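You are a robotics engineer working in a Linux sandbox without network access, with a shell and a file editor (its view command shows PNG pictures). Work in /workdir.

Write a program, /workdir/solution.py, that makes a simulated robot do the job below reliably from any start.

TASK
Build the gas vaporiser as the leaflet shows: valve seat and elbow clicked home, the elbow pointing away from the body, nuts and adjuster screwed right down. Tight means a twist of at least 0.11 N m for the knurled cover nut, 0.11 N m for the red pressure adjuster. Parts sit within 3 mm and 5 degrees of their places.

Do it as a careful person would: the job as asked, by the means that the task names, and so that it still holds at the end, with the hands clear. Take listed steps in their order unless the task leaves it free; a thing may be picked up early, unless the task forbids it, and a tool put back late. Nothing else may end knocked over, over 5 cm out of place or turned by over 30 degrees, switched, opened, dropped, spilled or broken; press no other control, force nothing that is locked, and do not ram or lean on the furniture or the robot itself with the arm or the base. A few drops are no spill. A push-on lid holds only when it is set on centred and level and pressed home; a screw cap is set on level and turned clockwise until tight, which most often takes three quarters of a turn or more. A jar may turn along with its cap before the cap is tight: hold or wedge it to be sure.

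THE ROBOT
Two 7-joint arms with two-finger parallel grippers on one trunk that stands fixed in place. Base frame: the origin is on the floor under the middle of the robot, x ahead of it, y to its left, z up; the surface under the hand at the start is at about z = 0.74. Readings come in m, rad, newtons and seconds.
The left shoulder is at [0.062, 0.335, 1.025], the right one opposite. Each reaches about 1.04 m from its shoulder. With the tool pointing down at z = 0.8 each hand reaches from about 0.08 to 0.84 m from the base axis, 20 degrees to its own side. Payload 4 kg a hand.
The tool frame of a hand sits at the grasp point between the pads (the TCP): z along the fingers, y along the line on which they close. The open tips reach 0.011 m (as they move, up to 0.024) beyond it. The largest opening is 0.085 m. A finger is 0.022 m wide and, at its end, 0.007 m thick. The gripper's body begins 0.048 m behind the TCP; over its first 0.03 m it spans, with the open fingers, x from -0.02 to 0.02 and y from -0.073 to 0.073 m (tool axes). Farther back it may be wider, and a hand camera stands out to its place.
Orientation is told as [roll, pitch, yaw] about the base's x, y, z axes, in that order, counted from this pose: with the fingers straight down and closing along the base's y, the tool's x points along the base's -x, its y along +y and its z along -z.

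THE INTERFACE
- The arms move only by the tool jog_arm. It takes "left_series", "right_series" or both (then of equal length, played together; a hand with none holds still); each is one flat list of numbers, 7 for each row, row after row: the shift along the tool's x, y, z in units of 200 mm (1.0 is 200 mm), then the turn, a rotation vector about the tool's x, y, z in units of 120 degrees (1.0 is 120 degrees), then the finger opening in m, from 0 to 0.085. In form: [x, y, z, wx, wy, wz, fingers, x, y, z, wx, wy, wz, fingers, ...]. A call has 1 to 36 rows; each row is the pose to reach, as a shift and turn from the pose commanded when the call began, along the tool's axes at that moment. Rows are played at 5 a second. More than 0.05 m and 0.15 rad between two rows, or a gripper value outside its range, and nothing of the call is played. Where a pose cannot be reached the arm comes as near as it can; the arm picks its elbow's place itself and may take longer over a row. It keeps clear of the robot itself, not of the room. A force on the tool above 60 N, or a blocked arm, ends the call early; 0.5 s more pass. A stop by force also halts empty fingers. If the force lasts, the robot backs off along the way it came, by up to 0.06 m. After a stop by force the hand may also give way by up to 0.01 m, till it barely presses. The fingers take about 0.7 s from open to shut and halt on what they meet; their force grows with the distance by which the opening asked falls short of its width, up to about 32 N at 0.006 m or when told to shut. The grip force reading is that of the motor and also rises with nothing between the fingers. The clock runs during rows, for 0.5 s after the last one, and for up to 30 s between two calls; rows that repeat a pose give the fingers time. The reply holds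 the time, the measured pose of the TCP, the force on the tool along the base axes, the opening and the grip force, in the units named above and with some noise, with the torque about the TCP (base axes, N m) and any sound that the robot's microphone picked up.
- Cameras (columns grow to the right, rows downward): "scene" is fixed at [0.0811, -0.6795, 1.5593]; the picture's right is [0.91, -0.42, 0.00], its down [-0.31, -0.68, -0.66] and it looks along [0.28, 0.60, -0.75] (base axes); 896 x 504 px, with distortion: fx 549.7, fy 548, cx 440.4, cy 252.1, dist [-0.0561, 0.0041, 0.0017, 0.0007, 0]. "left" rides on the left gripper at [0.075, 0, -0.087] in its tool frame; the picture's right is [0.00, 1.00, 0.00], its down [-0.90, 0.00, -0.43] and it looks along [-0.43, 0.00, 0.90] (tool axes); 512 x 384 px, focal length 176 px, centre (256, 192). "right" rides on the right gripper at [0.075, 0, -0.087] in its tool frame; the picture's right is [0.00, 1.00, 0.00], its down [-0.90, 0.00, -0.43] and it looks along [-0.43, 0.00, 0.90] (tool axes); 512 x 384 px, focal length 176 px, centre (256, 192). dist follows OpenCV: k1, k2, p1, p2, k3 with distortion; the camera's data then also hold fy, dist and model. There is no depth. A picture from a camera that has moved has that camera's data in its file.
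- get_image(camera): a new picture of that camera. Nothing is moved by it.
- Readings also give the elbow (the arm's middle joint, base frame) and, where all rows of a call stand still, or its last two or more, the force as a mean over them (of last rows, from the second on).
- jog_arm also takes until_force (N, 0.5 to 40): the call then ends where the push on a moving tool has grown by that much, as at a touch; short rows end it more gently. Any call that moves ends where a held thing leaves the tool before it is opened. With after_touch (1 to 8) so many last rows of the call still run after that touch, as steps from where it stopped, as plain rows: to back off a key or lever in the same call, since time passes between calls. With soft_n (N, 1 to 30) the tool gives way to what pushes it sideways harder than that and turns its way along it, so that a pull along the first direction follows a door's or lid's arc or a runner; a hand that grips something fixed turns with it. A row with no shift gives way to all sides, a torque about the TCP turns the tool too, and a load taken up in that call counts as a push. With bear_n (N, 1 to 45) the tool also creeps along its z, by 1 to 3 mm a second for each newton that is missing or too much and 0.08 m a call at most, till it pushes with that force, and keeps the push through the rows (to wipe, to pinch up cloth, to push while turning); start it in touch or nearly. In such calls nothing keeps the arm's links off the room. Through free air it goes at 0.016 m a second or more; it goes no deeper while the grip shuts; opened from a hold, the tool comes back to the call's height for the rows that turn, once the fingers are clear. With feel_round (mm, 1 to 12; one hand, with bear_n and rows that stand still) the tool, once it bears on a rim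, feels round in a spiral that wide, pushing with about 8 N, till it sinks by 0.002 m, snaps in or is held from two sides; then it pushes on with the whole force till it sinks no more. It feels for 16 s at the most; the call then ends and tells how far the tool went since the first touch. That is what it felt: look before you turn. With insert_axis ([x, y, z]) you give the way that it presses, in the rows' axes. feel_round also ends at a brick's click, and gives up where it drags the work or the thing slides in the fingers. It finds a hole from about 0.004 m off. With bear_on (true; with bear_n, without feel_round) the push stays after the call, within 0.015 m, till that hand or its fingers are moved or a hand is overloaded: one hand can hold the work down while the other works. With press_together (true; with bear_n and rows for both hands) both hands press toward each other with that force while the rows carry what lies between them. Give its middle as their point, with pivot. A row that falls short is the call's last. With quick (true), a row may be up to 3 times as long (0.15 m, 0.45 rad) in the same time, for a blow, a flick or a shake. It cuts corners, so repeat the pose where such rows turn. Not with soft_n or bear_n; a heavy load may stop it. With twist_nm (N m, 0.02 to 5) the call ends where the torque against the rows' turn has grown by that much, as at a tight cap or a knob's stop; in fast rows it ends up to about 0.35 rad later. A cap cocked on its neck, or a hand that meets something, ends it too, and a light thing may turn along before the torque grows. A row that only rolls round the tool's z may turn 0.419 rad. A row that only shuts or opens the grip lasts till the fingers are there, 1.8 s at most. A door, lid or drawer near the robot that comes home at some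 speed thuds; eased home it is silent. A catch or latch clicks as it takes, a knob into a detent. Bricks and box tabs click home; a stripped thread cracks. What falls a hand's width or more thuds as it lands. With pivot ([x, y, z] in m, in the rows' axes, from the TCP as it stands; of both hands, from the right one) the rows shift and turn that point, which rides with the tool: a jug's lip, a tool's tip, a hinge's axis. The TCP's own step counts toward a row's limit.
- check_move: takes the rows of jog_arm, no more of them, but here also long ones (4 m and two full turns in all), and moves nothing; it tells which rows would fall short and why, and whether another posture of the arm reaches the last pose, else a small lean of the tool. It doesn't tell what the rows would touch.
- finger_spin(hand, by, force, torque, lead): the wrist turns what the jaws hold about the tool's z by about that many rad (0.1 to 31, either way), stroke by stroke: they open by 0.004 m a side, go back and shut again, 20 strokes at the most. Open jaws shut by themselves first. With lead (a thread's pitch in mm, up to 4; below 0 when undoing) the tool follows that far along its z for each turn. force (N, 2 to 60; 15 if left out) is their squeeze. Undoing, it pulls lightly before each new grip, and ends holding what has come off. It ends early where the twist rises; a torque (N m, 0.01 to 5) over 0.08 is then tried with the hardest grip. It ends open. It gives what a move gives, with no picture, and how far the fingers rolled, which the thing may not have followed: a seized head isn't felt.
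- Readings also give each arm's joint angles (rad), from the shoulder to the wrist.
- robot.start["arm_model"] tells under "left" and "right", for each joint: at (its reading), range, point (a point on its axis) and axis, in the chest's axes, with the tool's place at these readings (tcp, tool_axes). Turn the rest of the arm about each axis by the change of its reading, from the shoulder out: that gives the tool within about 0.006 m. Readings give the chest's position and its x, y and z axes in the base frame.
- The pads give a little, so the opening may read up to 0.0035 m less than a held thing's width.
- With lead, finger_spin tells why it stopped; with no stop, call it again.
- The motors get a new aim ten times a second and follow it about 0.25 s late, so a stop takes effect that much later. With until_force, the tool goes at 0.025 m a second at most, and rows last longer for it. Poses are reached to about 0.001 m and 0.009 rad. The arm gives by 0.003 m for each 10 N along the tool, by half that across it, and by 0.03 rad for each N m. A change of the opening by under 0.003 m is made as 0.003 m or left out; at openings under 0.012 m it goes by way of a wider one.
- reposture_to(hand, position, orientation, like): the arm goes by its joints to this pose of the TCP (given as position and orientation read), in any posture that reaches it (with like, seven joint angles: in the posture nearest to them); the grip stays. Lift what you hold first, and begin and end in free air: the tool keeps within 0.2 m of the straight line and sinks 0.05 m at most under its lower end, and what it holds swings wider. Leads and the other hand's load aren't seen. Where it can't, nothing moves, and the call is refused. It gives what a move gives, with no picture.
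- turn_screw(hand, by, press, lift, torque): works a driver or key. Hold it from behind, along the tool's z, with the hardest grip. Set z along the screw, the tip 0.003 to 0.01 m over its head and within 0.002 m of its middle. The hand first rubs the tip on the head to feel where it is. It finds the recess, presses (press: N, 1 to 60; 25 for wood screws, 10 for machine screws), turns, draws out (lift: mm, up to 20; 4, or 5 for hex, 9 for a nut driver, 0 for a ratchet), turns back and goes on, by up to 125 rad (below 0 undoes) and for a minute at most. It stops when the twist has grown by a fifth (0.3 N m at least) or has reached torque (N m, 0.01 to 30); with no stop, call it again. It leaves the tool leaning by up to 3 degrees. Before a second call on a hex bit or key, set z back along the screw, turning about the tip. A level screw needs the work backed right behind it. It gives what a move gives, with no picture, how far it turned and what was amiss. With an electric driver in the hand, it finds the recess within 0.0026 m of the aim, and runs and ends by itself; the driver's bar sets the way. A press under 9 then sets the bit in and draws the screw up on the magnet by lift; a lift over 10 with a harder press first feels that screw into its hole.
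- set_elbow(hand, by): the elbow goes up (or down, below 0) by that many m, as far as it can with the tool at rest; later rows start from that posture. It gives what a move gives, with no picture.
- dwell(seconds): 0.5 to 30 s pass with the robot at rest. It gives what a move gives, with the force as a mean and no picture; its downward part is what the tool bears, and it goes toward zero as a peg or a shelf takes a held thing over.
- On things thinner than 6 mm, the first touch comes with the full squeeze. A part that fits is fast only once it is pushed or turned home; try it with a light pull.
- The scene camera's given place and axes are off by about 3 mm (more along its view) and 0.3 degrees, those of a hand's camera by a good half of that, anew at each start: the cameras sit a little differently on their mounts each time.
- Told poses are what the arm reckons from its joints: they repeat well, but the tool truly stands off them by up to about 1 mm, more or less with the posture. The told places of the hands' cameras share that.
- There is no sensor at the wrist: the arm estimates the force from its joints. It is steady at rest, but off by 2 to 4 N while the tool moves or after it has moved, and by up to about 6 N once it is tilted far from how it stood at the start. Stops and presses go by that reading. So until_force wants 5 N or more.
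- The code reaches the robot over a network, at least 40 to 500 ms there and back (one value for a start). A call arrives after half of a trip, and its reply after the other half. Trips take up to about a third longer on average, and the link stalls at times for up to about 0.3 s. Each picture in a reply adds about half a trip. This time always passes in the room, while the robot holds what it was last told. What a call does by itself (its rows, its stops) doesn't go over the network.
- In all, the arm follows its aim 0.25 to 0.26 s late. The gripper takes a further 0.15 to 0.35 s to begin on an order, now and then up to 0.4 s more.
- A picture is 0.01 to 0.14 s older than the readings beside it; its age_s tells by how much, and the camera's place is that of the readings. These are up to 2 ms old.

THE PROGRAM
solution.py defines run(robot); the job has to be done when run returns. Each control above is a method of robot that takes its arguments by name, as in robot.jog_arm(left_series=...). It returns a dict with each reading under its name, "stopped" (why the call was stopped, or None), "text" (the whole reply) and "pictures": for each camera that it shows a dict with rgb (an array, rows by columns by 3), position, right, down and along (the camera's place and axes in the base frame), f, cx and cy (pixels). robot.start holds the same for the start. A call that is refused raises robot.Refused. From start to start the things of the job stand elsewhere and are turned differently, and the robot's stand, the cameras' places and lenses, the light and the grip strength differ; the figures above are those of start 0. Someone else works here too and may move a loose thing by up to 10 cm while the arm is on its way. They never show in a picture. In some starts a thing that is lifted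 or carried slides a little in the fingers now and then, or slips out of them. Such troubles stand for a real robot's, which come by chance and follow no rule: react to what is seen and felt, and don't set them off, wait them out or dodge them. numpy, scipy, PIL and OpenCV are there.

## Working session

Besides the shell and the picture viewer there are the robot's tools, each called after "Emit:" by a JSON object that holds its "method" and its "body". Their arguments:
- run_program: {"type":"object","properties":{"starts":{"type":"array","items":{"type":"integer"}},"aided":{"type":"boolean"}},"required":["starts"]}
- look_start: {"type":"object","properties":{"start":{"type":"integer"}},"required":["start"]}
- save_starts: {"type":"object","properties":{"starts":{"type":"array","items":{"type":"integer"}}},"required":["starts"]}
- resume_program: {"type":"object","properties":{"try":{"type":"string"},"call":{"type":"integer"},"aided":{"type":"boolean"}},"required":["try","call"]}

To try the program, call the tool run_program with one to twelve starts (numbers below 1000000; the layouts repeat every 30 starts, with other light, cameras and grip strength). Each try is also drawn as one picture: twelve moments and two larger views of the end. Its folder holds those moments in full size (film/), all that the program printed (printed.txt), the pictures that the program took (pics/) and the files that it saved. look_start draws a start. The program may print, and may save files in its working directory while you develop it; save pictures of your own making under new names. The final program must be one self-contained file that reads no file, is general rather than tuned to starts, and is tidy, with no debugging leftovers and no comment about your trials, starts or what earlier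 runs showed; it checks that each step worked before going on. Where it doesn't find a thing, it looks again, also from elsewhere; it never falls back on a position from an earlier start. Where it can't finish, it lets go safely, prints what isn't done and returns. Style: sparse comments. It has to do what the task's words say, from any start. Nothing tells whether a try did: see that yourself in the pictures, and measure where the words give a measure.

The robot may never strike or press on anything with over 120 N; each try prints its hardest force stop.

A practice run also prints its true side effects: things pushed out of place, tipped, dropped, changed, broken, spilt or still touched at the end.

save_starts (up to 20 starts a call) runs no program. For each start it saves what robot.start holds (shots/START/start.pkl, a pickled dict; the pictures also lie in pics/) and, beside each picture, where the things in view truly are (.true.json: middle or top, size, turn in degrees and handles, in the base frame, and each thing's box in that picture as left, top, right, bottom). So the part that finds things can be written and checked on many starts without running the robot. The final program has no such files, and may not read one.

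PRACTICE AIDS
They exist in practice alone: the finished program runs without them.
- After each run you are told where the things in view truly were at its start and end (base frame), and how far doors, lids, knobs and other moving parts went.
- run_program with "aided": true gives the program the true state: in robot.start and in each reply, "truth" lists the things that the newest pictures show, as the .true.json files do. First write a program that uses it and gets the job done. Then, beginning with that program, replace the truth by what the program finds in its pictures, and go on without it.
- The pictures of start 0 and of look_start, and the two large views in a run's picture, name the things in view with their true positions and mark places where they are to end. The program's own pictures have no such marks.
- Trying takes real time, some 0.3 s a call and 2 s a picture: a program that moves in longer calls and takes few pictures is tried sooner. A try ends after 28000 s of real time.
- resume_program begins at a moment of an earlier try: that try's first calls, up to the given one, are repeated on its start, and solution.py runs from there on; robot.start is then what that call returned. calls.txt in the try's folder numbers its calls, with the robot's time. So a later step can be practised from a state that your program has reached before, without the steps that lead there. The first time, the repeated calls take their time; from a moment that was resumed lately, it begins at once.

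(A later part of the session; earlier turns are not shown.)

Emit:
{"method": "run_program", "body": {"starts": [201,202,203,204,205,206,207,208,209,210,211,212], "aided": false}}

```text
start 201: the program ran to its end; ended at 1663 s after 509 calls; force stops 0; side effects: none; picture: runs/035_start201/film.png
truly, at the start (base frame, m): vaporiser body middle [0.457, 0.156, 0.768], turned -84.0 degrees; bronze filter thimble middle [0.584, 0.114, 0.751], turned 71.0 degrees; valve rocker middle [0.353, 0.353, 0.745], turned -33.0 degrees; orange bossed diaphragm middle [0.289, 0.131, 0.749], turned 16.0 degrees; blue main spring middle [0.63, 0.395, 0.755], turned 174.0 degrees; nylon spring seat middle [0.431, 0.354, 0.747], turned -106.0 degrees; black tower cover middle [0.524, -0.124, 0.764], turned 167.0 degrees; brass valve seat middle [0.593, 0.262, 0.748], turned 134.0 degrees; knurled cover nut middle [0.384, -0.005, 0.746], turned 35.0 degrees; knurled cover nut middle [0.428, -0.009, 0.746], turned 67.0 degrees; knurled cover nut middle [0.245, -0.081, 0.746], turned 113.0 degrees; knurled cover nut middle [0.295, -0.18, 0.746], turned 161.0 degrees; red pressure adjuster middle [0.575, 0.036, 0.751], turned -39.0 degrees; green outlet elbow middle [0.427, -0.321, 0.751], turned 21.0 degrees; vaporiser leaflet middle [0.741, 0.078, 0.873], turned -96.0 degrees
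truly, at the end (base frame, m): vaporiser body middle [0.454, 0.156, 0.768], turned -85.0 degrees; nylon spring seat middle [0.443, 0.159, 0.813], turned -131.0 degrees; black tower cover middle [0.443, 0.159, 0.806], turned -175.0 degrees; knurled cover nut middle [0.393, 0.2, 0.796], turned 41.0 degrees; knurled cover nut middle [0.492, 0.117, 0.796], turned 56.0 degrees; knurled cover nut middle [0.484, 0.208, 0.796], turned 86.0 degrees; knurled cover nut middle [0.401, 0.109, 0.796], turned 162.0 degrees; red pressure adjuster middle [0.443, 0.159, 0.832], turned -26.0 degrees; green outlet elbow middle [0.451, 0.065, 0.78], turned -86.0 degrees; length of timber middle [0.79, 0.57, 0.759], turned -86.0 degrees
Trying again: the cover has slid in the fingers
Trying again: the cover slipped out of the fingers
Trying again: the adjuster has slid in the fingers

start 202: the program ran to its end; ended at 1763 s after 521 calls; force stops 0; side effects: none; picture: runs/035_start202/film.png
truly, at the start (base frame, m): vaporiser body middle [0.46, 0.105, 0.768], turned -85.0 degrees; bronze filter thimble middle [0.571, 0.343, 0.751], turned -5.0 degrees; valve rocker middle [0.482, 0.361, 0.745], turned 63.0 degrees; orange bossed diaphragm middle [0.286, 0.111, 0.749], turned 27.0 degrees; blue main spring middle [0.28, 0.378, 0.755], turned 47.0 degrees; nylon spring seat middle [0.418, 0.373, 0.747], turned 163.0 degrees; black tower cover middle [0.5, -0.11, 0.764], turned 95.0 degrees; brass valve seat middle [0.587, 0.18, 0.748], turned -109.0 degrees; knurled cover nut middle [0.394, -0.057, 0.746], turned -93.0 degrees; knurled cover nut middle [0.342, -0.042, 0.746], turned 116.0 degrees; knurled cover nut middle [0.335, -0.163, 0.746],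 turned 94.0 degrees; knurled cover nut middle [0.285, -0.311, 0.746], turned -6.0 degrees; red pressure adjuster middle [0.617, 0.022, 0.751], turned -124.0 degrees; green outlet elbow middle [0.633, -0.201, 0.751], turned -180.0 degrees; vaporiser leaflet middle [0.76, 0.132, 0.873], turned -92.0 degrees
truly, at the end (base frame, m): vaporiser body middle [0.459, 0.106, 0.768], turned -89.0 degrees; nylon spring seat middle [0.447, 0.11, 0.813], turned 119.0 degrees; black tower cover middle [0.448, 0.11, 0.806], turned 91.0 degrees; knurled cover nut middle [0.494, 0.064, 0.796], turned -99.0 degrees; knurled cover nut middle [0.401, 0.155, 0.796], turned 129.0 degrees; knurled cover nut middle [0.493, 0.156, 0.796], turned 125.0 degrees; knurled cover nut middle [0.402, 0.063, 0.796], turned -24.0 degrees; red pressure adjuster middle [0.448, 0.11, 0.832], turned -121.0 degrees; green outlet elbow middle [0.448, 0.016, 0.78], turned -91.0 degrees; length of timber middle [0.79, 0.57, 0.759], turned -86.0 degrees
Trying again: the cover slipped out of the fingers
Trying again: the cover slipped out of the fingers
Trying again: the cover slipped out of the fingers

start 203: the program ran to its end; ended at 1545 s after 422 calls; force stops 0; side effects: none; picture: runs/035_start203/film.png
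truly, at the start (base frame, m): vaporiser body middle [0.51, 0.042, 0.768], turned -89.0 degrees; bronze filter thimble middle [0.374, 0.141, 0.751], turned -116.0 degrees; valve rocker middle [0.494, 0.224, 0.745], turned -45.0 degrees; orange bossed diaphragm middle [0.591, 0.489, 0.749], turned 19.0 degrees; blue main spring middle [0.472, 0.291, 0.755], turned 59.0 degrees; nylon spring seat middle [0.373, 0.366, 0.747], turned -173.0 degrees; black tower cover middle [0.583, -0.146, 0.764], turned 5.0 degrees; brass valve seat middle [0.601, 0.209, 0.748], turned -63.0 degrees; knurled cover nut middle [0.479, -0.122, 0.746], turned 151.0 degrees; knurled cover nut middle [0.405, -0.064, 0.746], turned 122.0 degrees; knurled cover nut middle [0.441, -0.201, 0.746], turned 108.0 degrees; knurled cover nut middle [0.405, -0.309, 0.746], turned 101.0 degrees; red pressure adjuster middle [0.645, 0.012, 0.751], turned 9.0 degrees; green outlet elbow middle [0.485, -0.273, 0.751], turned -5.0 degrees; vaporiser leaflet middle [0.801, 0.001, 0.873], turned -95.0 degrees
truly, at the end (base frame, m): vaporiser body middle [0.513, 0.036, 0.768], turned -92.0 degrees; orange bossed diaphragm middle [0.501, 0.04, 0.787], turned -13.0 degrees; blue main spring middle [0.501, 0.04, 0.797], turned 27.0 degrees; nylon spring seat middle [0.501, 0.04, 0.813], turned 139.0 degrees; black tower cover middle [0.501, 0.04, 0.806], turned -2.0 degrees; knurled cover nut middle [0.457, 0.088, 0.796], turned 162.0 degrees; knurled cover nut middle [0.546, -0.007, 0.797], turned 96.0 degrees; knurled cover nut middle [0.549, 0.085, 0.796], turned 108.0 degrees; knurled cover nut middle [0.454, -0.004, 0.797], turned 109.0 degrees; red pressure adjuster middle [0.501, 0.04, 0.832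], turned 26.0 degrees; green outlet elbow middle [0.498, -0.053, 0.78], turned -92.0 degrees; length of timber middle [0.84, 0.52, 0.759], turned -86.0 degrees

start 204: the program ran to its end; ended at 1660 s after 422 calls; force stops 0; side effects: none; picture: runs/035_start204/film.png
truly, at the start (base frame, m): vaporiser body middle [0.563, -0.113, 0.768], turned -89.0 degrees; bronze filter thimble middle [0.737, 0.15, 0.751], turned 56.0 degrees; valve rocker middle [0.703, 0.247, 0.745], turned 176.0 degrees; orange bossed diaphragm middle [0.418, -0.053, 0.749], turned -90.0 degrees; blue main spring middle [0.471, 0.121, 0.755], turned 102.0 degrees; nylon spring seat middle [0.388, 0.183, 0.747], turned 21.0 degrees; black tower cover middle [0.619, -0.321, 0.764], turned -94.0 degrees; brass valve seat middle [0.662, 0.02, 0.748], turned 18.0 degrees; knurled cover nut middle [0.382, -0.18, 0.746], turned 79.0 degrees; knurled cover nut middle [0.35, -0.246, 0.746], turned -20.0 degrees; knurled cover nut middle [0.354, -0.337, 0.746], turned 5.0 degrees; knurled cover nut middle [0.496, -0.444, 0.746], turned 88.0 degrees; red pressure adjuster middle [0.655, -0.17, 0.751], turned 64.0 degrees; green outlet elbow middle [0.501, -0.356, 0.756], turned -93.0 degrees; vaporiser leaflet middle [0.831, -0.157, 0.873], turned -98.0 degrees
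truly, at the end (base frame, m): vaporiser body middle [0.564, -0.114, 0.768], turned -91.0 degrees; orange bossed diaphragm middle [0.553, -0.11, 0.787], turned -107.0 degrees; blue main spring middle [0.554, -0.11, 0.797], turned 72.0 degrees; nylon spring seat middle [0.554, -0.111, 0.813], turned 6.0 degrees; black tower cover middle [0.553, -0.11, 0.806], turned -91.0 degrees; knurled cover nut middle [0.598, -0.157, 0.796], turned 60.0 degrees; knurled cover nut middle [0.508, -0.064, 0.796], turned -18.0 degrees; knurled cover nut middle [0.506, -0.156, 0.796], turned 121.0 degrees; red pressure adjuster middle [0.553, -0.11, 0.832], turned 91.0 degrees; green outlet elbow middle [0.551, -0.204, 0.78], turned -91.0 degrees
Trying again: the nut slipped out of the fingers

start 205: the program ran to its end; ended at 1521 s after 410 calls; force stops 0; side effects: none; picture: runs/035_start205/film.png
truly, at the start (base frame, m): vaporiser body middle [0.542, 0.052, 0.768], turned -92.0 degrees; bronze filter thimble middle [0.659, 0.247, 0.751], turned 52.0 degrees; valve rocker middle [0.347, 0.376, 0.745], turned -157.0 degrees; orange bossed diaphragm middle [0.361, 0.212, 0.749], turned -42.0 degrees; blue main spring middle [0.606, 0.285, 0.755], turned -47.0 degrees; nylon spring seat middle [0.425, 0.436, 0.747], turned 26.0 degrees; black tower cover middle [0.538, -0.204, 0.764], turned 93.0 degrees; brass valve seat middle [0.549, 0.181, 0.748], turned 110.0 degrees; knurled cover nut middle [0.341, -0.011, 0.746], turned 122.0 degrees; knurled cover nut middle [0.327, -0.097, 0.746], turned -175.0 degrees; knurled cover nut middle [0.499, -0.109, 0.746], turned -165.0 degrees; knurled cover nut middle [0.42, -0.273, 0.746], turned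 58.0 degrees; red pressure adjuster middle [0.635, 0.021, 0.751], turned 62.0 degrees; green outlet elbow middle [0.617, -0.305, 0.751], turned 174.0 degrees
truly, at the end (base frame, m): vaporiser body middle [0.543, 0.051, 0.768], turned -94.0 degrees; orange bossed diaphragm middle [0.531, 0.056, 0.787], turned -60.0 degrees; blue main spring middle [0.532, 0.055, 0.797], turned -80.0 degrees; nylon spring seat middle [0.532, 0.055, 0.813], turned -23.0 degrees; black tower cover middle [0.532, 0.055, 0.806], turned 86.0 degrees; knurled cover nut middle [0.574, 0.007, 0.797], turned 179.0 degrees; knurled cover nut middle [0.483, 0.012, 0.797], turned 84.0 degrees; red pressure adjuster middle [0.532, 0.055, 0.832], turned 92.0 degrees; length of timber middle [0.84, 0.52, 0.759], turned -86.0 degrees

start 206: the program ran to its end; ended at 2315 s after 676 calls; force stops 0; side effects: none; picture: runs/035_start206/film.png
truly, at the start (base frame, m): vaporiser body middle [0.471, 0.029, 0.768], turned -81.0 degrees; bronze filter thimble middle [0.589, 0.479, 0.751], turned -38.0 degrees; valve rocker middle [0.367, 0.417, 0.745], turned 112.0 degrees; orange bossed diaphragm middle [0.465, 0.235, 0.749], turned -92.0 degrees; blue main spring middle [0.329, 0.216, 0.755], turned -109.0 degrees; nylon spring seat middle [0.373, 0.33, 0.747], turned -161.0 degrees; black tower cover middle [0.544, -0.249, 0.764], turned -6.0 degrees; brass valve seat middle [0.561, 0.287, 0.748], turned 178.0 degrees; knurled cover nut middle [0.341, -0.017, 0.746], turned -81.0 degrees; knurled cover nut middle [0.422, -0.148, 0.746], turned 55.0 degrees; knurled cover nut middle [0.342, -0.182, 0.746], turned -33.0 degrees; knurled cover nut middle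 [0.287, -0.165, 0.746], turned 141.0 degrees; red pressure adjuster middle [0.608, -0.003, 0.751], turned 60.0 degrees; green outlet elbow middle [0.431, -0.319, 0.751], turned -150.0 degrees
truly, at the end (base frame, m): vaporiser body middle [0.469, 0.025, 0.768], turned -87.0 degrees; orange bossed diaphragm middle [0.458, 0.028, 0.787], turned -142.0 degrees; blue main spring middle [0.457, 0.027, 0.797], turned -122.0 degrees; nylon spring seat middle [0.458, 0.026, 0.813], turned 156.0 degrees; black tower cover middle [0.458, 0.028, 0.806], turned 3.0 degrees; knurled cover nut middle [0.506, -0.015, 0.797], turned -103.0 degrees; knurled cover nut middle [0.409, 0.071, 0.796], turned 58.0 degrees; knurled cover nut middle [0.501, 0.076, 0.796], turned -37.0 degrees; knurled cover nut middle [0.414, -0.02, 0.797], turned 129.0 degrees; red pressure adjuster middle [0.458, 0.028, 0.832], turned 80.0 degrees; green outlet elbow middle [0.463, -0.065, 0.78], turned -87.0 degrees; length of timber middle [0.84, 0.52, 0.759], turned -86.0 degrees
Trying again: the left arm was stopped: stopped in row 1 (left hand): the held thing left the tool; the commanded pose is now the measured one
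Trying again: the fingers missed the valve seat
Trying again: the diaphragm has slid in the fingers
Trying again: the spring has slid in the fingers

start 207: the program ran to its end; ended at 1610 s after 459 calls; force stops 0; side effects: none; picture: runs/035_start207/film.png
truly, at the start (base frame, m): vaporiser body middle [0.552, -0.018, 0.768], turned -101.0 degrees; bronze filter thimble middle [0.624, 0.228, 0.751], turned -158.0 degrees; valve rocker middle [0.675, 0.332, 0.745], turned 26.0 degrees; orange bossed diaphragm middle [0.458, 0.178, 0.749], turned 96.0 degrees; blue main spring middle [0.382, 0.005, 0.755], turned -68.0 degrees; nylon spring seat middle [0.525, 0.293, 0.747], turned -65.0 degrees; black tower cover middle [0.646, -0.291, 0.764], turned 92.0 degrees; brass valve seat middle [0.556, 0.121, 0.748], turned 26.0 degrees; knurled cover nut middle [0.565, -0.198, 0.746], turned -49.0 degrees; knurled cover nut middle [0.523, -0.232, 0.746], turned 83.0 degrees; knurled cover nut middle [0.415, -0.225, 0.746], turned -141.0 degrees; knurled cover nut middle [0.481, -0.484, 0.746], turned -40.0 degrees; red pressure adjuster middle [0.671, -0.137, 0.751], turned 28.0 degrees; green outlet elbow middle [0.533, -0.336, 0.756], turned -54.0 degrees
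truly, at the end (base frame, m): vaporiser body middle [0.552, -0.019, 0.768], turned -102.0 degrees; black tower cover middle [0.542, -0.013, 0.806], turned 78.0 degrees; knurled cover nut middle [0.577, -0.068, 0.796], turned -153.0 degrees; knurled cover nut middle [0.506, 0.041, 0.796], turned 101.0 degrees; knurled cover nut middle [0.596, 0.022, 0.796], turned -141.0 degrees; knurled cover nut middle [0.487, -0.049, 0.797], turned -3.0 degrees; red pressure adjuster middle [0.542, -0.013, 0.832], turned 48.0 degrees; green outlet elbow middle [0.522, -0.105, 0.78], turned -102.0 degrees
Trying again: the nut slipped out of the fingers
Trying again: the nut slipped out of the fingers

start 208: the program ran to its end; ended at 1652 s after 460 calls; force stops 0; side effects: none; picture: runs/035_start208/film.png
truly, at the start (base frame, m): vaporiser body middle [0.533, 0.037, 0.768], turned -96.0 degrees; bronze filter thimble middle [0.549, 0.314, 0.751], turned -153.0 degrees; valve rocker middle [0.488, 0.25, 0.745], turned 172.0 degrees; orange bossed diaphragm middle [0.345, 0.146, 0.749], turned -150.0 degrees; blue main spring middle [0.579, 0.384, 0.755], turned -34.0 degrees; nylon spring seat middle [0.497, 0.202, 0.747], turned -5.0 degrees; black tower cover middle [0.581, -0.181, 0.764], turned 174.0 degrees; brass valve seat middle [0.539, 0.204, 0.748], turned -13.0 degrees; knurled cover nut middle [0.412, -0.12, 0.746], turned -25.0 degrees; knurled cover nut middle [0.357, -0.129, 0.746], turned -81.0 degrees; knurled cover nut middle [0.447, -0.209, 0.746], turned 105.0 degrees; knurled cover nut middle [0.339, -0.305, 0.746], turned 5.0 degrees; red pressure adjuster middle [0.642, -0.011, 0.751], turned -87.0 degrees; green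 outlet elbow middle [0.427, -0.378, 0.751], turned -129.0 degrees
truly, at the end (base frame, m): vaporiser body middle [0.536, 0.037, 0.768], turned -99.0 degrees; orange bossed diaphragm middle [0.525, 0.042, 0.787], turned -161.0 degrees; blue main spring middle [0.526, 0.042, 0.797], turned -73.0 degrees; nylon spring seat middle [0.526, 0.041, 0.813], turned -30.0 degrees; black tower cover middle [0.525, 0.043, 0.806], turned 171.0 degrees; knurled cover nut middle [0.563, -0.01, 0.796], turned -37.0 degrees; knurled cover nut middle [0.487, 0.095, 0.796], turned -75.0 degrees; knurled cover nut middle [0.578, 0.081, 0.796], turned 114.0 degrees; knurled cover nut middle [0.472, 0.004, 0.796], turned 54.0 degrees; red pressure adjuster middle [0.525, 0.043, 0.832], turned -64.0 degrees; green outlet elbow middle [0.51, -0.05, 0.78], turned -99.0 degrees; length of timber middle [0.84, 0.52, 0.759], turned -86.0 degrees
Trying again: the nut slipped out of the fingers

start 209: the program ran to its end; ended at 1768 s after 526 calls; force stops 0; side effects: none; picture: runs/035_start209/film.png
truly, at the start (base frame, m): vaporiser body middle [0.461, 0.038, 0.768], turned -88.0 degrees; bronze filter thimble middle [0.544, 0.415, 0.751], turned -154.0 degrees; valve rocker middle [0.462, 0.212, 0.745], turned -167.0 degrees; orange bossed diaphragm middle [0.297, 0.136, 0.749], turned -157.0 degrees; blue main spring middle [0.389, 0.357, 0.755], turned 83.0 degrees; nylon spring seat middle [0.32, 0.252, 0.747], turned 143.0 degrees; black tower cover middle [0.288, -0.112, 0.764], turned -84.0 degrees; brass valve seat middle [0.556, 0.21, 0.748], turned -15.0 degrees; knurled cover nut middle [0.354, 0.026, 0.746], turned -81.0 degrees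; knurled cover nut middle [0.436, -0.199, 0.746], turned 112.0 degrees; knurled cover nut middle [0.318, -0.241, 0.746], turned 42.0 degrees; knurled cover nut middle [0.38, -0.335, 0.746], turned -60.0 degrees; red pressure adjuster middle [0.481, -0.144, 0.751], turned -41.0 degrees; green outlet elbow middle [0.541, -0.333, 0.751], turned -109.0 degrees; vaporiser leaflet middle [0.738, 0.068, 0.873], turned -90.0 degrees
truly, at the end (base frame, m): vaporiser body middle [0.46, 0.038, 0.768], turned -92.0 degrees; orange bossed diaphragm middle [0.449, 0.043, 0.787], turned -159.0 degrees; blue main spring middle [0.449, 0.042, 0.797], turned 37.0 degrees; nylon spring seat middle [0.449, 0.042, 0.813], turned 112.0 degrees; black tower cover middle [0.449, 0.043, 0.806], turned -91.0 degrees; knurled cover nut middle [0.494, -0.004, 0.796], turned 173.0 degrees; knurled cover nut middle [0.404, 0.09, 0.796], turned 130.0 degrees; knurled cover nut middle [0.496, 0.088, 0.796], turned 46.0 degrees; knurled cover nut middle [0.402, -0.002, 0.796], turned -41.0 degrees; red pressure adjuster middle [0.449, 0.043, 0.832], turned 6.0 degrees; green outlet elbow middle [0.446, -0.051, 0.78], turned -92.0 degrees; length of timber middle [0.79, 0.52, 0.759], turned -86.0 degrees
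Trying again: the filter slipped out of the fingers
Trying again: the adjuster has slid in the fingers

start 210: the program ran to its end; ended at 1769 s after 468 calls; force stops 0; side effects: none; picture: runs/035_start210/film.png
truly, at the start (base frame, m): vaporiser body middle [0.485, -0.033, 0.768], turned 178.0 degrees; bronze filter thimble middle [0.462, 0.238, 0.751], turned -157.0 degrees; valve rocker middle [0.517, 0.137, 0.745], turned 85.0 degrees; orange bossed diaphragm middle [0.327, 0.125, 0.749], turned -73.0 degrees; blue main spring middle [0.506, 0.263, 0.755], turned 131.0 degrees; nylon spring seat middle [0.34, 0.285, 0.747], turned -82.0 degrees; black tower cover middle [0.514, -0.27, 0.764], turned -84.0 degrees; brass valve seat middle [0.544, 0.191, 0.748], turned -170.0 degrees; knurled cover nut middle [0.258, -0.066, 0.746], turned 60.0 degrees; knurled cover nut middle [0.292, -0.252, 0.746], turned 112.0 degrees; knurled cover nut middle [0.377, -0.206, 0.746], turned -146.0 degrees; knurled cover nut middle [0.362, -0.435, 0.746], turned 117.0 degrees; red pressure adjuster middle [0.492, -0.163, 0.751], turned -43.0 degrees; green outlet elbow middle [0.5, -0.421, 0.751], turned -121.0 degrees; vaporiser leaflet middle [0.703, -0.13, 0.873], turned -89.0 degrees
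truly, at the end (base frame, m): vaporiser body middle [0.484, -0.035, 0.768], turned 175.0 degrees; orange bossed diaphragm middle [0.489, -0.024, 0.787], turned -78.0 degrees; blue main spring middle [0.489, -0.024, 0.797], turned 104.0 degrees; nylon spring seat middle [0.489, -0.024, 0.813], turned -103.0 degrees; black tower cover middle [0.489, -0.024, 0.806], turned -95.0 degrees; knurled cover nut middle [0.539, 0.018, 0.796], turned 19.0 degrees; knurled cover nut middle [0.531, -0.074, 0.796], turned 105.0 degrees; knurled cover nut middle [0.439, -0.066, 0.796], turned -152.0 degrees; knurled cover nut middle [0.447, 0.026, 0.796], turned 150.0 degrees; red pressure adjuster middle [0.489, -0.024, 0.832], turned -14.0 degrees; green outlet elbow middle [0.396, -0.016, 0.78], turned 175.0 degrees; length of timber middle [0.79, 0.42, 0.759], turned -86.0 degrees; vaporiser leaflet middle [0.703, -0.13, 0.873], turned -89.0 degrees
Trying again: the cover slipped out of the fingers

start 211: the program ran to its end; ended at 1580 s after 446 calls; force stops 0; side effects: none; picture: runs/035_start211/film.png
truly, at the start (base frame, m): vaporiser body middle [0.448, -0.004, 0.768], turned -90.0 degrees; bronze filter thimble middle [0.272, -0.048, 0.751], turned 56.0 degrees; valve rocker middle [0.406, 0.218, 0.745], turned -125.0 degrees; orange bossed diaphragm middle [0.509, 0.211, 0.749], turned 81.0 degrees; blue main spring middle [0.41, 0.134, 0.755], turned -27.0 degrees; nylon spring seat middle [0.412, 0.324, 0.747], turned -174.0 degrees; black tower cover middle [0.484, -0.209, 0.764], turned -84.0 degrees; brass valve seat middle [0.584, 0.057, 0.748], turned 25.0 degrees; knurled cover nut middle [0.304, -0.182, 0.746], turned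 -67.0 degrees; knurled cover nut middle [0.388, -0.143, 0.746], turned -122.0 degrees; knurled cover nut middle [0.305, -0.245, 0.746], turned -7.0 degrees; knurled cover nut middle [0.402, -0.343, 0.746], turned 136.0 degrees; red pressure adjuster middle [0.573, -0.035, 0.751], turned 34.0 degrees; green outlet elbow middle [0.529, -0.372, 0.751], turned -166.0 degrees; vaporiser leaflet middle [0.727, 0.05, 0.873], turned -92.0 degrees
truly, at the end (base frame, m): vaporiser body middle [0.448, -0.006, 0.768], turned -89.0 degrees; orange bossed diaphragm middle [0.437, -0.003, 0.787], turned 67.0 degrees; blue main spring middle [0.438, -0.002, 0.797], turned -41.0 degrees; nylon spring seat middle [0.438, -0.002, 0.813], turned 142.0 degrees; black tower cover middle [0.437, -0.002, 0.806], turned -89.0 degrees; knurled cover nut middle [0.39, 0.043, 0.796], turned -65.0 degrees; knurled cover nut middle [0.484, -0.048, 0.796], turned -131.0 degrees; knurled cover nut middle [0.482, 0.044, 0.796], turned 4.0 degrees; knurled cover nut middle [0.392, -0.049, 0.797], turned 167.0 degrees; red pressure adjuster middle [0.437, -0.002, 0.832], turned 68.0 degrees; green outlet elbow middle [0.438, -0.096, 0.78], turned -89.0 degrees; length of timber middle [0.79, 0.47, 0.759], turned -86.0 degrees
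Trying again: the rocker slipped out of the fingers
Trying again: the nut slipped out of the fingers

start 212: the program ran to its end; ended at 1530 s after 415 calls; force stops 0; side effects: none; picture: runs/035_start212/film.png
truly, at the start (base frame, m): vaporiser body middle [0.488, 0.021, 0.768], turned -90.0 degrees; bronze filter thimble middle [0.515, 0.174, 0.751], turned -149.0 degrees; valve rocker middle [0.49, 0.414, 0.745], turned 108.0 degrees; orange bossed diaphragm middle [0.348, 0.19, 0.749], turned 98.0 degrees; blue main spring middle [0.497, 0.241, 0.755], turned -96.0 degrees; nylon spring seat middle [0.483, 0.341, 0.747], turned 161.0 degrees; black tower cover middle [0.65, -0.292, 0.764], turned 29.0 degrees; brass valve seat middle [0.586, 0.093, 0.748], turned -51.0 degrees; knurled cover nut middle [0.391, -0.078, 0.746], turned 85.0 degrees; knurled cover nut middle [0.333, -0.104, 0.746], turned 94.0 degrees; knurled cover nut middle [0.49, -0.152, 0.746], turned 113.0 degrees; knurled cover nut middle [0.405, -0.246, 0.746], turned 79.0 degrees; red pressure adjuster middle [0.59, -0.05, 0.751], turned 90.0 degrees; green outlet elbow middle [0.45, -0.306, 0.751], turned 155.0 degrees; vaporiser leaflet middle [0.721, 0.032, 0.873], turned -88.0 degrees
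truly, at the end (base frame, m): vaporiser body middle [0.49, 0.023, 0.768], turned -91.0 degrees; orange bossed diaphragm middle [0.479, 0.027, 0.787], turned 96.0 degrees; blue main spring middle [0.48, 0.027, 0.797], turned -111.0 degrees; nylon spring seat middle [0.48, 0.027, 0.813], turned 135.0 degrees; black tower cover middle [0.479, 0.027, 0.806], turned 88.0 degrees; knurled cover nut middle [0.524, -0.02, 0.796], turned 68.0 degrees; knurled cover nut middle [0.526, 0.072, 0.796], turned 92.0 degrees; knurled cover nut middle [0.434, 0.074, 0.796], turned 131.0 degrees; knurled cover nut middle [0.432, -0.018, 0.797], turned 93.0 degrees; red pressure adjuster middle [0.479, 0.027, 0.832], turned 16.0 degrees; green outlet elbow middle [0.476, -0.067, 0.78], turned -91.0 degrees; length of timber middle [0.84, 0.52, 0.759], turned -86.0 degrees
```

View /workdir/runs/035_start205/film.png

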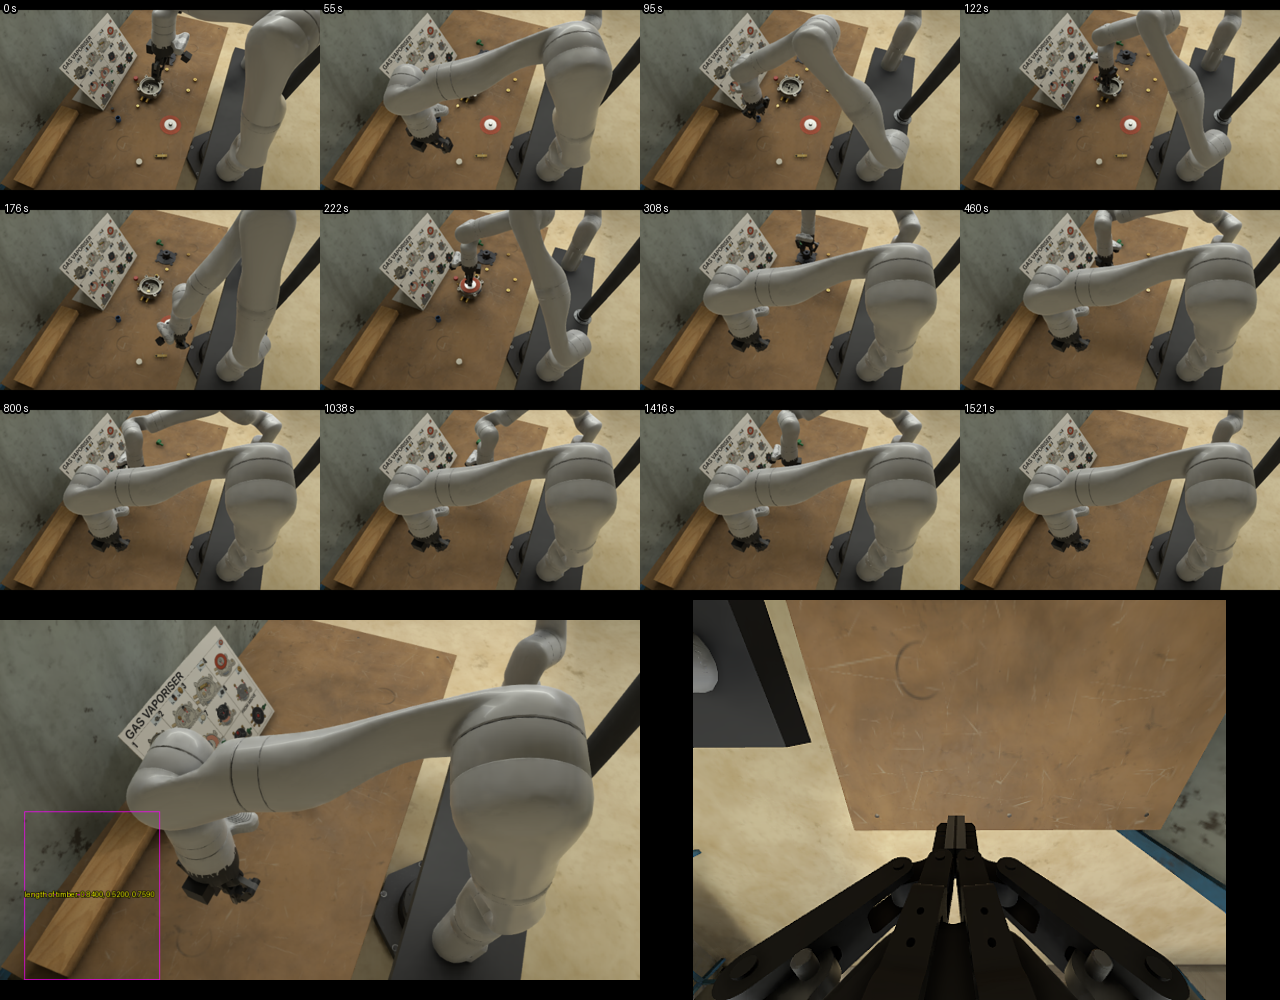

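```bash
cd /workdir && ls runs/035_start205 runs/035_start205/film; ls runs/035_start205/pics | tail -8; cat dev/last.py; cat dev/inner.py; cat dev/sm.sh
```

```text
runs/035_start205:
calls.txt
film
film.png
pics
printed.txt
solution.py

runs/035_start205/film:
00_0s.png
01_55s.png
02_95s.png
03_122s.png
04_176s.png
05_222s.png
06_308s.png
07_460s.png
08_800s.png
09_1038s.png
10_1416s.png
11_1521s.png
437_right.json
437_right.png
448_right.json
448_right.png
450_right.json
450_right.png
451_right.json
451_right.png
import sys,glob,cv2,json,re,numpy as np
ims=[]
for r in sorted(glob.glob('/workdir/runs/'+sys.argv[1])):
    f=sorted(glob.glob(r+'/pics/*.png'),key=lambda f:int(re.search(r'(\d+)_\w+.png',f).group(1)))[-int(sys.argv[2]) if len(sys.argv)>2 else -1]
    im=cv2.imread(f)[0:300,96:416]; im=cv2.resize(im,(320,300)); cv2.putText(im,r.split('start')[1],(4,18),0,0.6,(255,255,255),2); ims.append(im)
while len(ims)%4: ims.append(ims[0]*0)
cv2.imwrite('/workdir/v/a.png',np.vstack([np.hstack(ims[i:i+4]) for i in range(0,len(ims),4)]))
# for each run: last picture in which the open chamber is seen before the diaphragm hides it
exec(open('/workdir/dev/off.py').read())
ims=[]
for r in sorted(glob.glob('/workdir/runs/'+sys.argv[1])):
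    fs=sorted(glob.glob(r+'/pics/*_left.png')+glob.glob(r+'/pics/*_right.png'),key=lambda f:int(re.search(r'(\d+)_\w+.png',f).group(1)))
    V=[]
    for f in fs[:90]:
        j=json.load(open(f[:-3]+'json')); j['rgb']=cv2.imread(f)[:,:,::-1].copy(); V.append(View(j,0.03,np.zeros(6)))
    b=Bench(); b.body=b.find_body([Patches(v) for v in V[2:9]]); best=None
    for v in V[14:]:
        if norm((v.camera.p-b.body.p)[:2])>0.1: continue
        place=b.body@STEPS[2].place(STEPS[2].rest)
        body,s0=fit([v],body_shape('empty'),search(v,body_shape('empty'),b.body,0.006,rad([-3,0,3]))[0],[2e-3,2e-3,0,0,0,.03]); place=body@STEPS[2].place(STEPS[2].rest)
        pose,s=fit([v],ROCKER.shape,place,[1e-3,1e-3,0,0,0,.03])
        P=Patches(v) if s>0.4 else None
        if s>0.4 and (P.share(P.has('brass glint'),pose@np.array([(x,0,0.01) for x in np.arange(-0.012,0.026,0.002)])) or 0)>0.7 and (P.share(P.has('red'),body@(ring(0,0,41,38)[0]*MM)) or 0)<0.4 and s0>0.4 and norm(pose.p-place.p)<0.003 and v.tool.p[2]>TABLE+0.08: best=v,body,(body.inv()@pose.p-STEPS[2].place(STEPS[2].rest).p)[:2]/MM,np.degrees(wrap(pose.yaw-body.yaw))
    if best is None: print(r,'no view'); continue
    v,body,d,a=best; print(r[-7:],d.round(1),round(a,1),end='; ')
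    im=draw(v,None,body,r=176*0.06/(v.camera.p[2]-TABLE-0.04),size=250,centre=body@(0,0,0.03)); cv2.putText(im,r.split('start')[1],(4,18),0,0.6,(255,255,255),2); ims.append(im)
cv2.imwrite('/workdir/v/a.png',grid(ims,min(len(ims),5 if len(ims)<11 else 4)))
#!/bin/bash
# short summary of runs
for r in /workdir/runs/$1; do echo "#### $(basename $r)"; grep -E 'Trying|Not done|END|Error|Traceback|File|sits False|upside|regrip|relocate|turn_up|inspect.*None|left the tool|^==|NOTE' $r/log.txt | sed 's/; the commanded pose.*//' | cut -c1-${3:-120} | awk '/^==/{h=$0;next} {if(h){print h;h=""} print}' > /tmp/sm.txt; n=${2:-14}; if [ $(wc -l < /tmp/sm.txt) -gt $((n+2)) ]; then head -$n /tmp/sm.txt; echo ...; tail -2 /tmp/sm.txt; else cat /tmp/sm.txt; fi; done
```

```bash
cd /workdir && python dev/last.py '035*' && cp v/a.png v/last.png && python dev/inner.py '035*'; echo; for r in runs/035*; do echo -n "$(basename $r) snaps: "; grep -c -i 'snap' $r/calls.txt; done; head -c 600 runs/035_start205/calls.txt
```

```text
tart201 [-0.2  0.3] -0.6; tart202 [-0.2 -0.1] -0.1; tart203 [-1.2 -0.7] 0.3; tart204 [-0.3  0.4] 0.1; tart205 [-0.3 -0.2] -0.4; /workdir/runs/035_start206 no view
tart207 [-0.6 -0.3] 0.4; tart208 [-0.3  0.2] -0.4; tart209 [-0.6 -0.8] 0.5; tart210 [-0.2 -0.4] 0.2; tart211 [-0.8  0.2] -0.4; tart212 [-0.9  0.3] -0.2; 
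035_start201 snaps: 0
035_start202 snaps: 0
035_start203 snaps: 0
035_start204 snaps: 0
035_start205 snaps: 0
035_start206 snaps: 0
035_start207 snaps: 0
035_start208 snaps: 0
035_start209 snaps: 0
035_start210 snaps: 0
035_start211 snaps: 0
035_start212 snaps: 0
1 2.8 s reposture_to
2 6.5 s reposture_to
3 8.0 s jog_arm
4 8.1 s get_image
5 10.1 s jog_arm
6 10.3 s get_image
7 12.3 s jog_arm
8 12.4 s get_image
9 15.6 s jog_arm
10 18.5 s jog_arm
11 18.6 s get_image
12 20.8 s jog_arm
13 20.9 s get_image
14 23.1 s jog_arm
15 23.2 s get_image
16 54.7 s jog_arm
17 58.1 s jog_arm
18 58.2 s get_image
19 61.5 s jog_arm
20 61.6 s get_image
21 65.2 s jog_arm
22 65.3 s get_image
23 68.8 s jog_arm
24 68.9 s get_image
25 75.9 s jog_arm
26 78.9 s jog_arm
27 79.0 s get_image
28 82.2 s jog_arm
29 82.3 s get_image
30 85.8 s jog_arm
31 85.9 s get_image
32 89.4 s jog_arm
3
```

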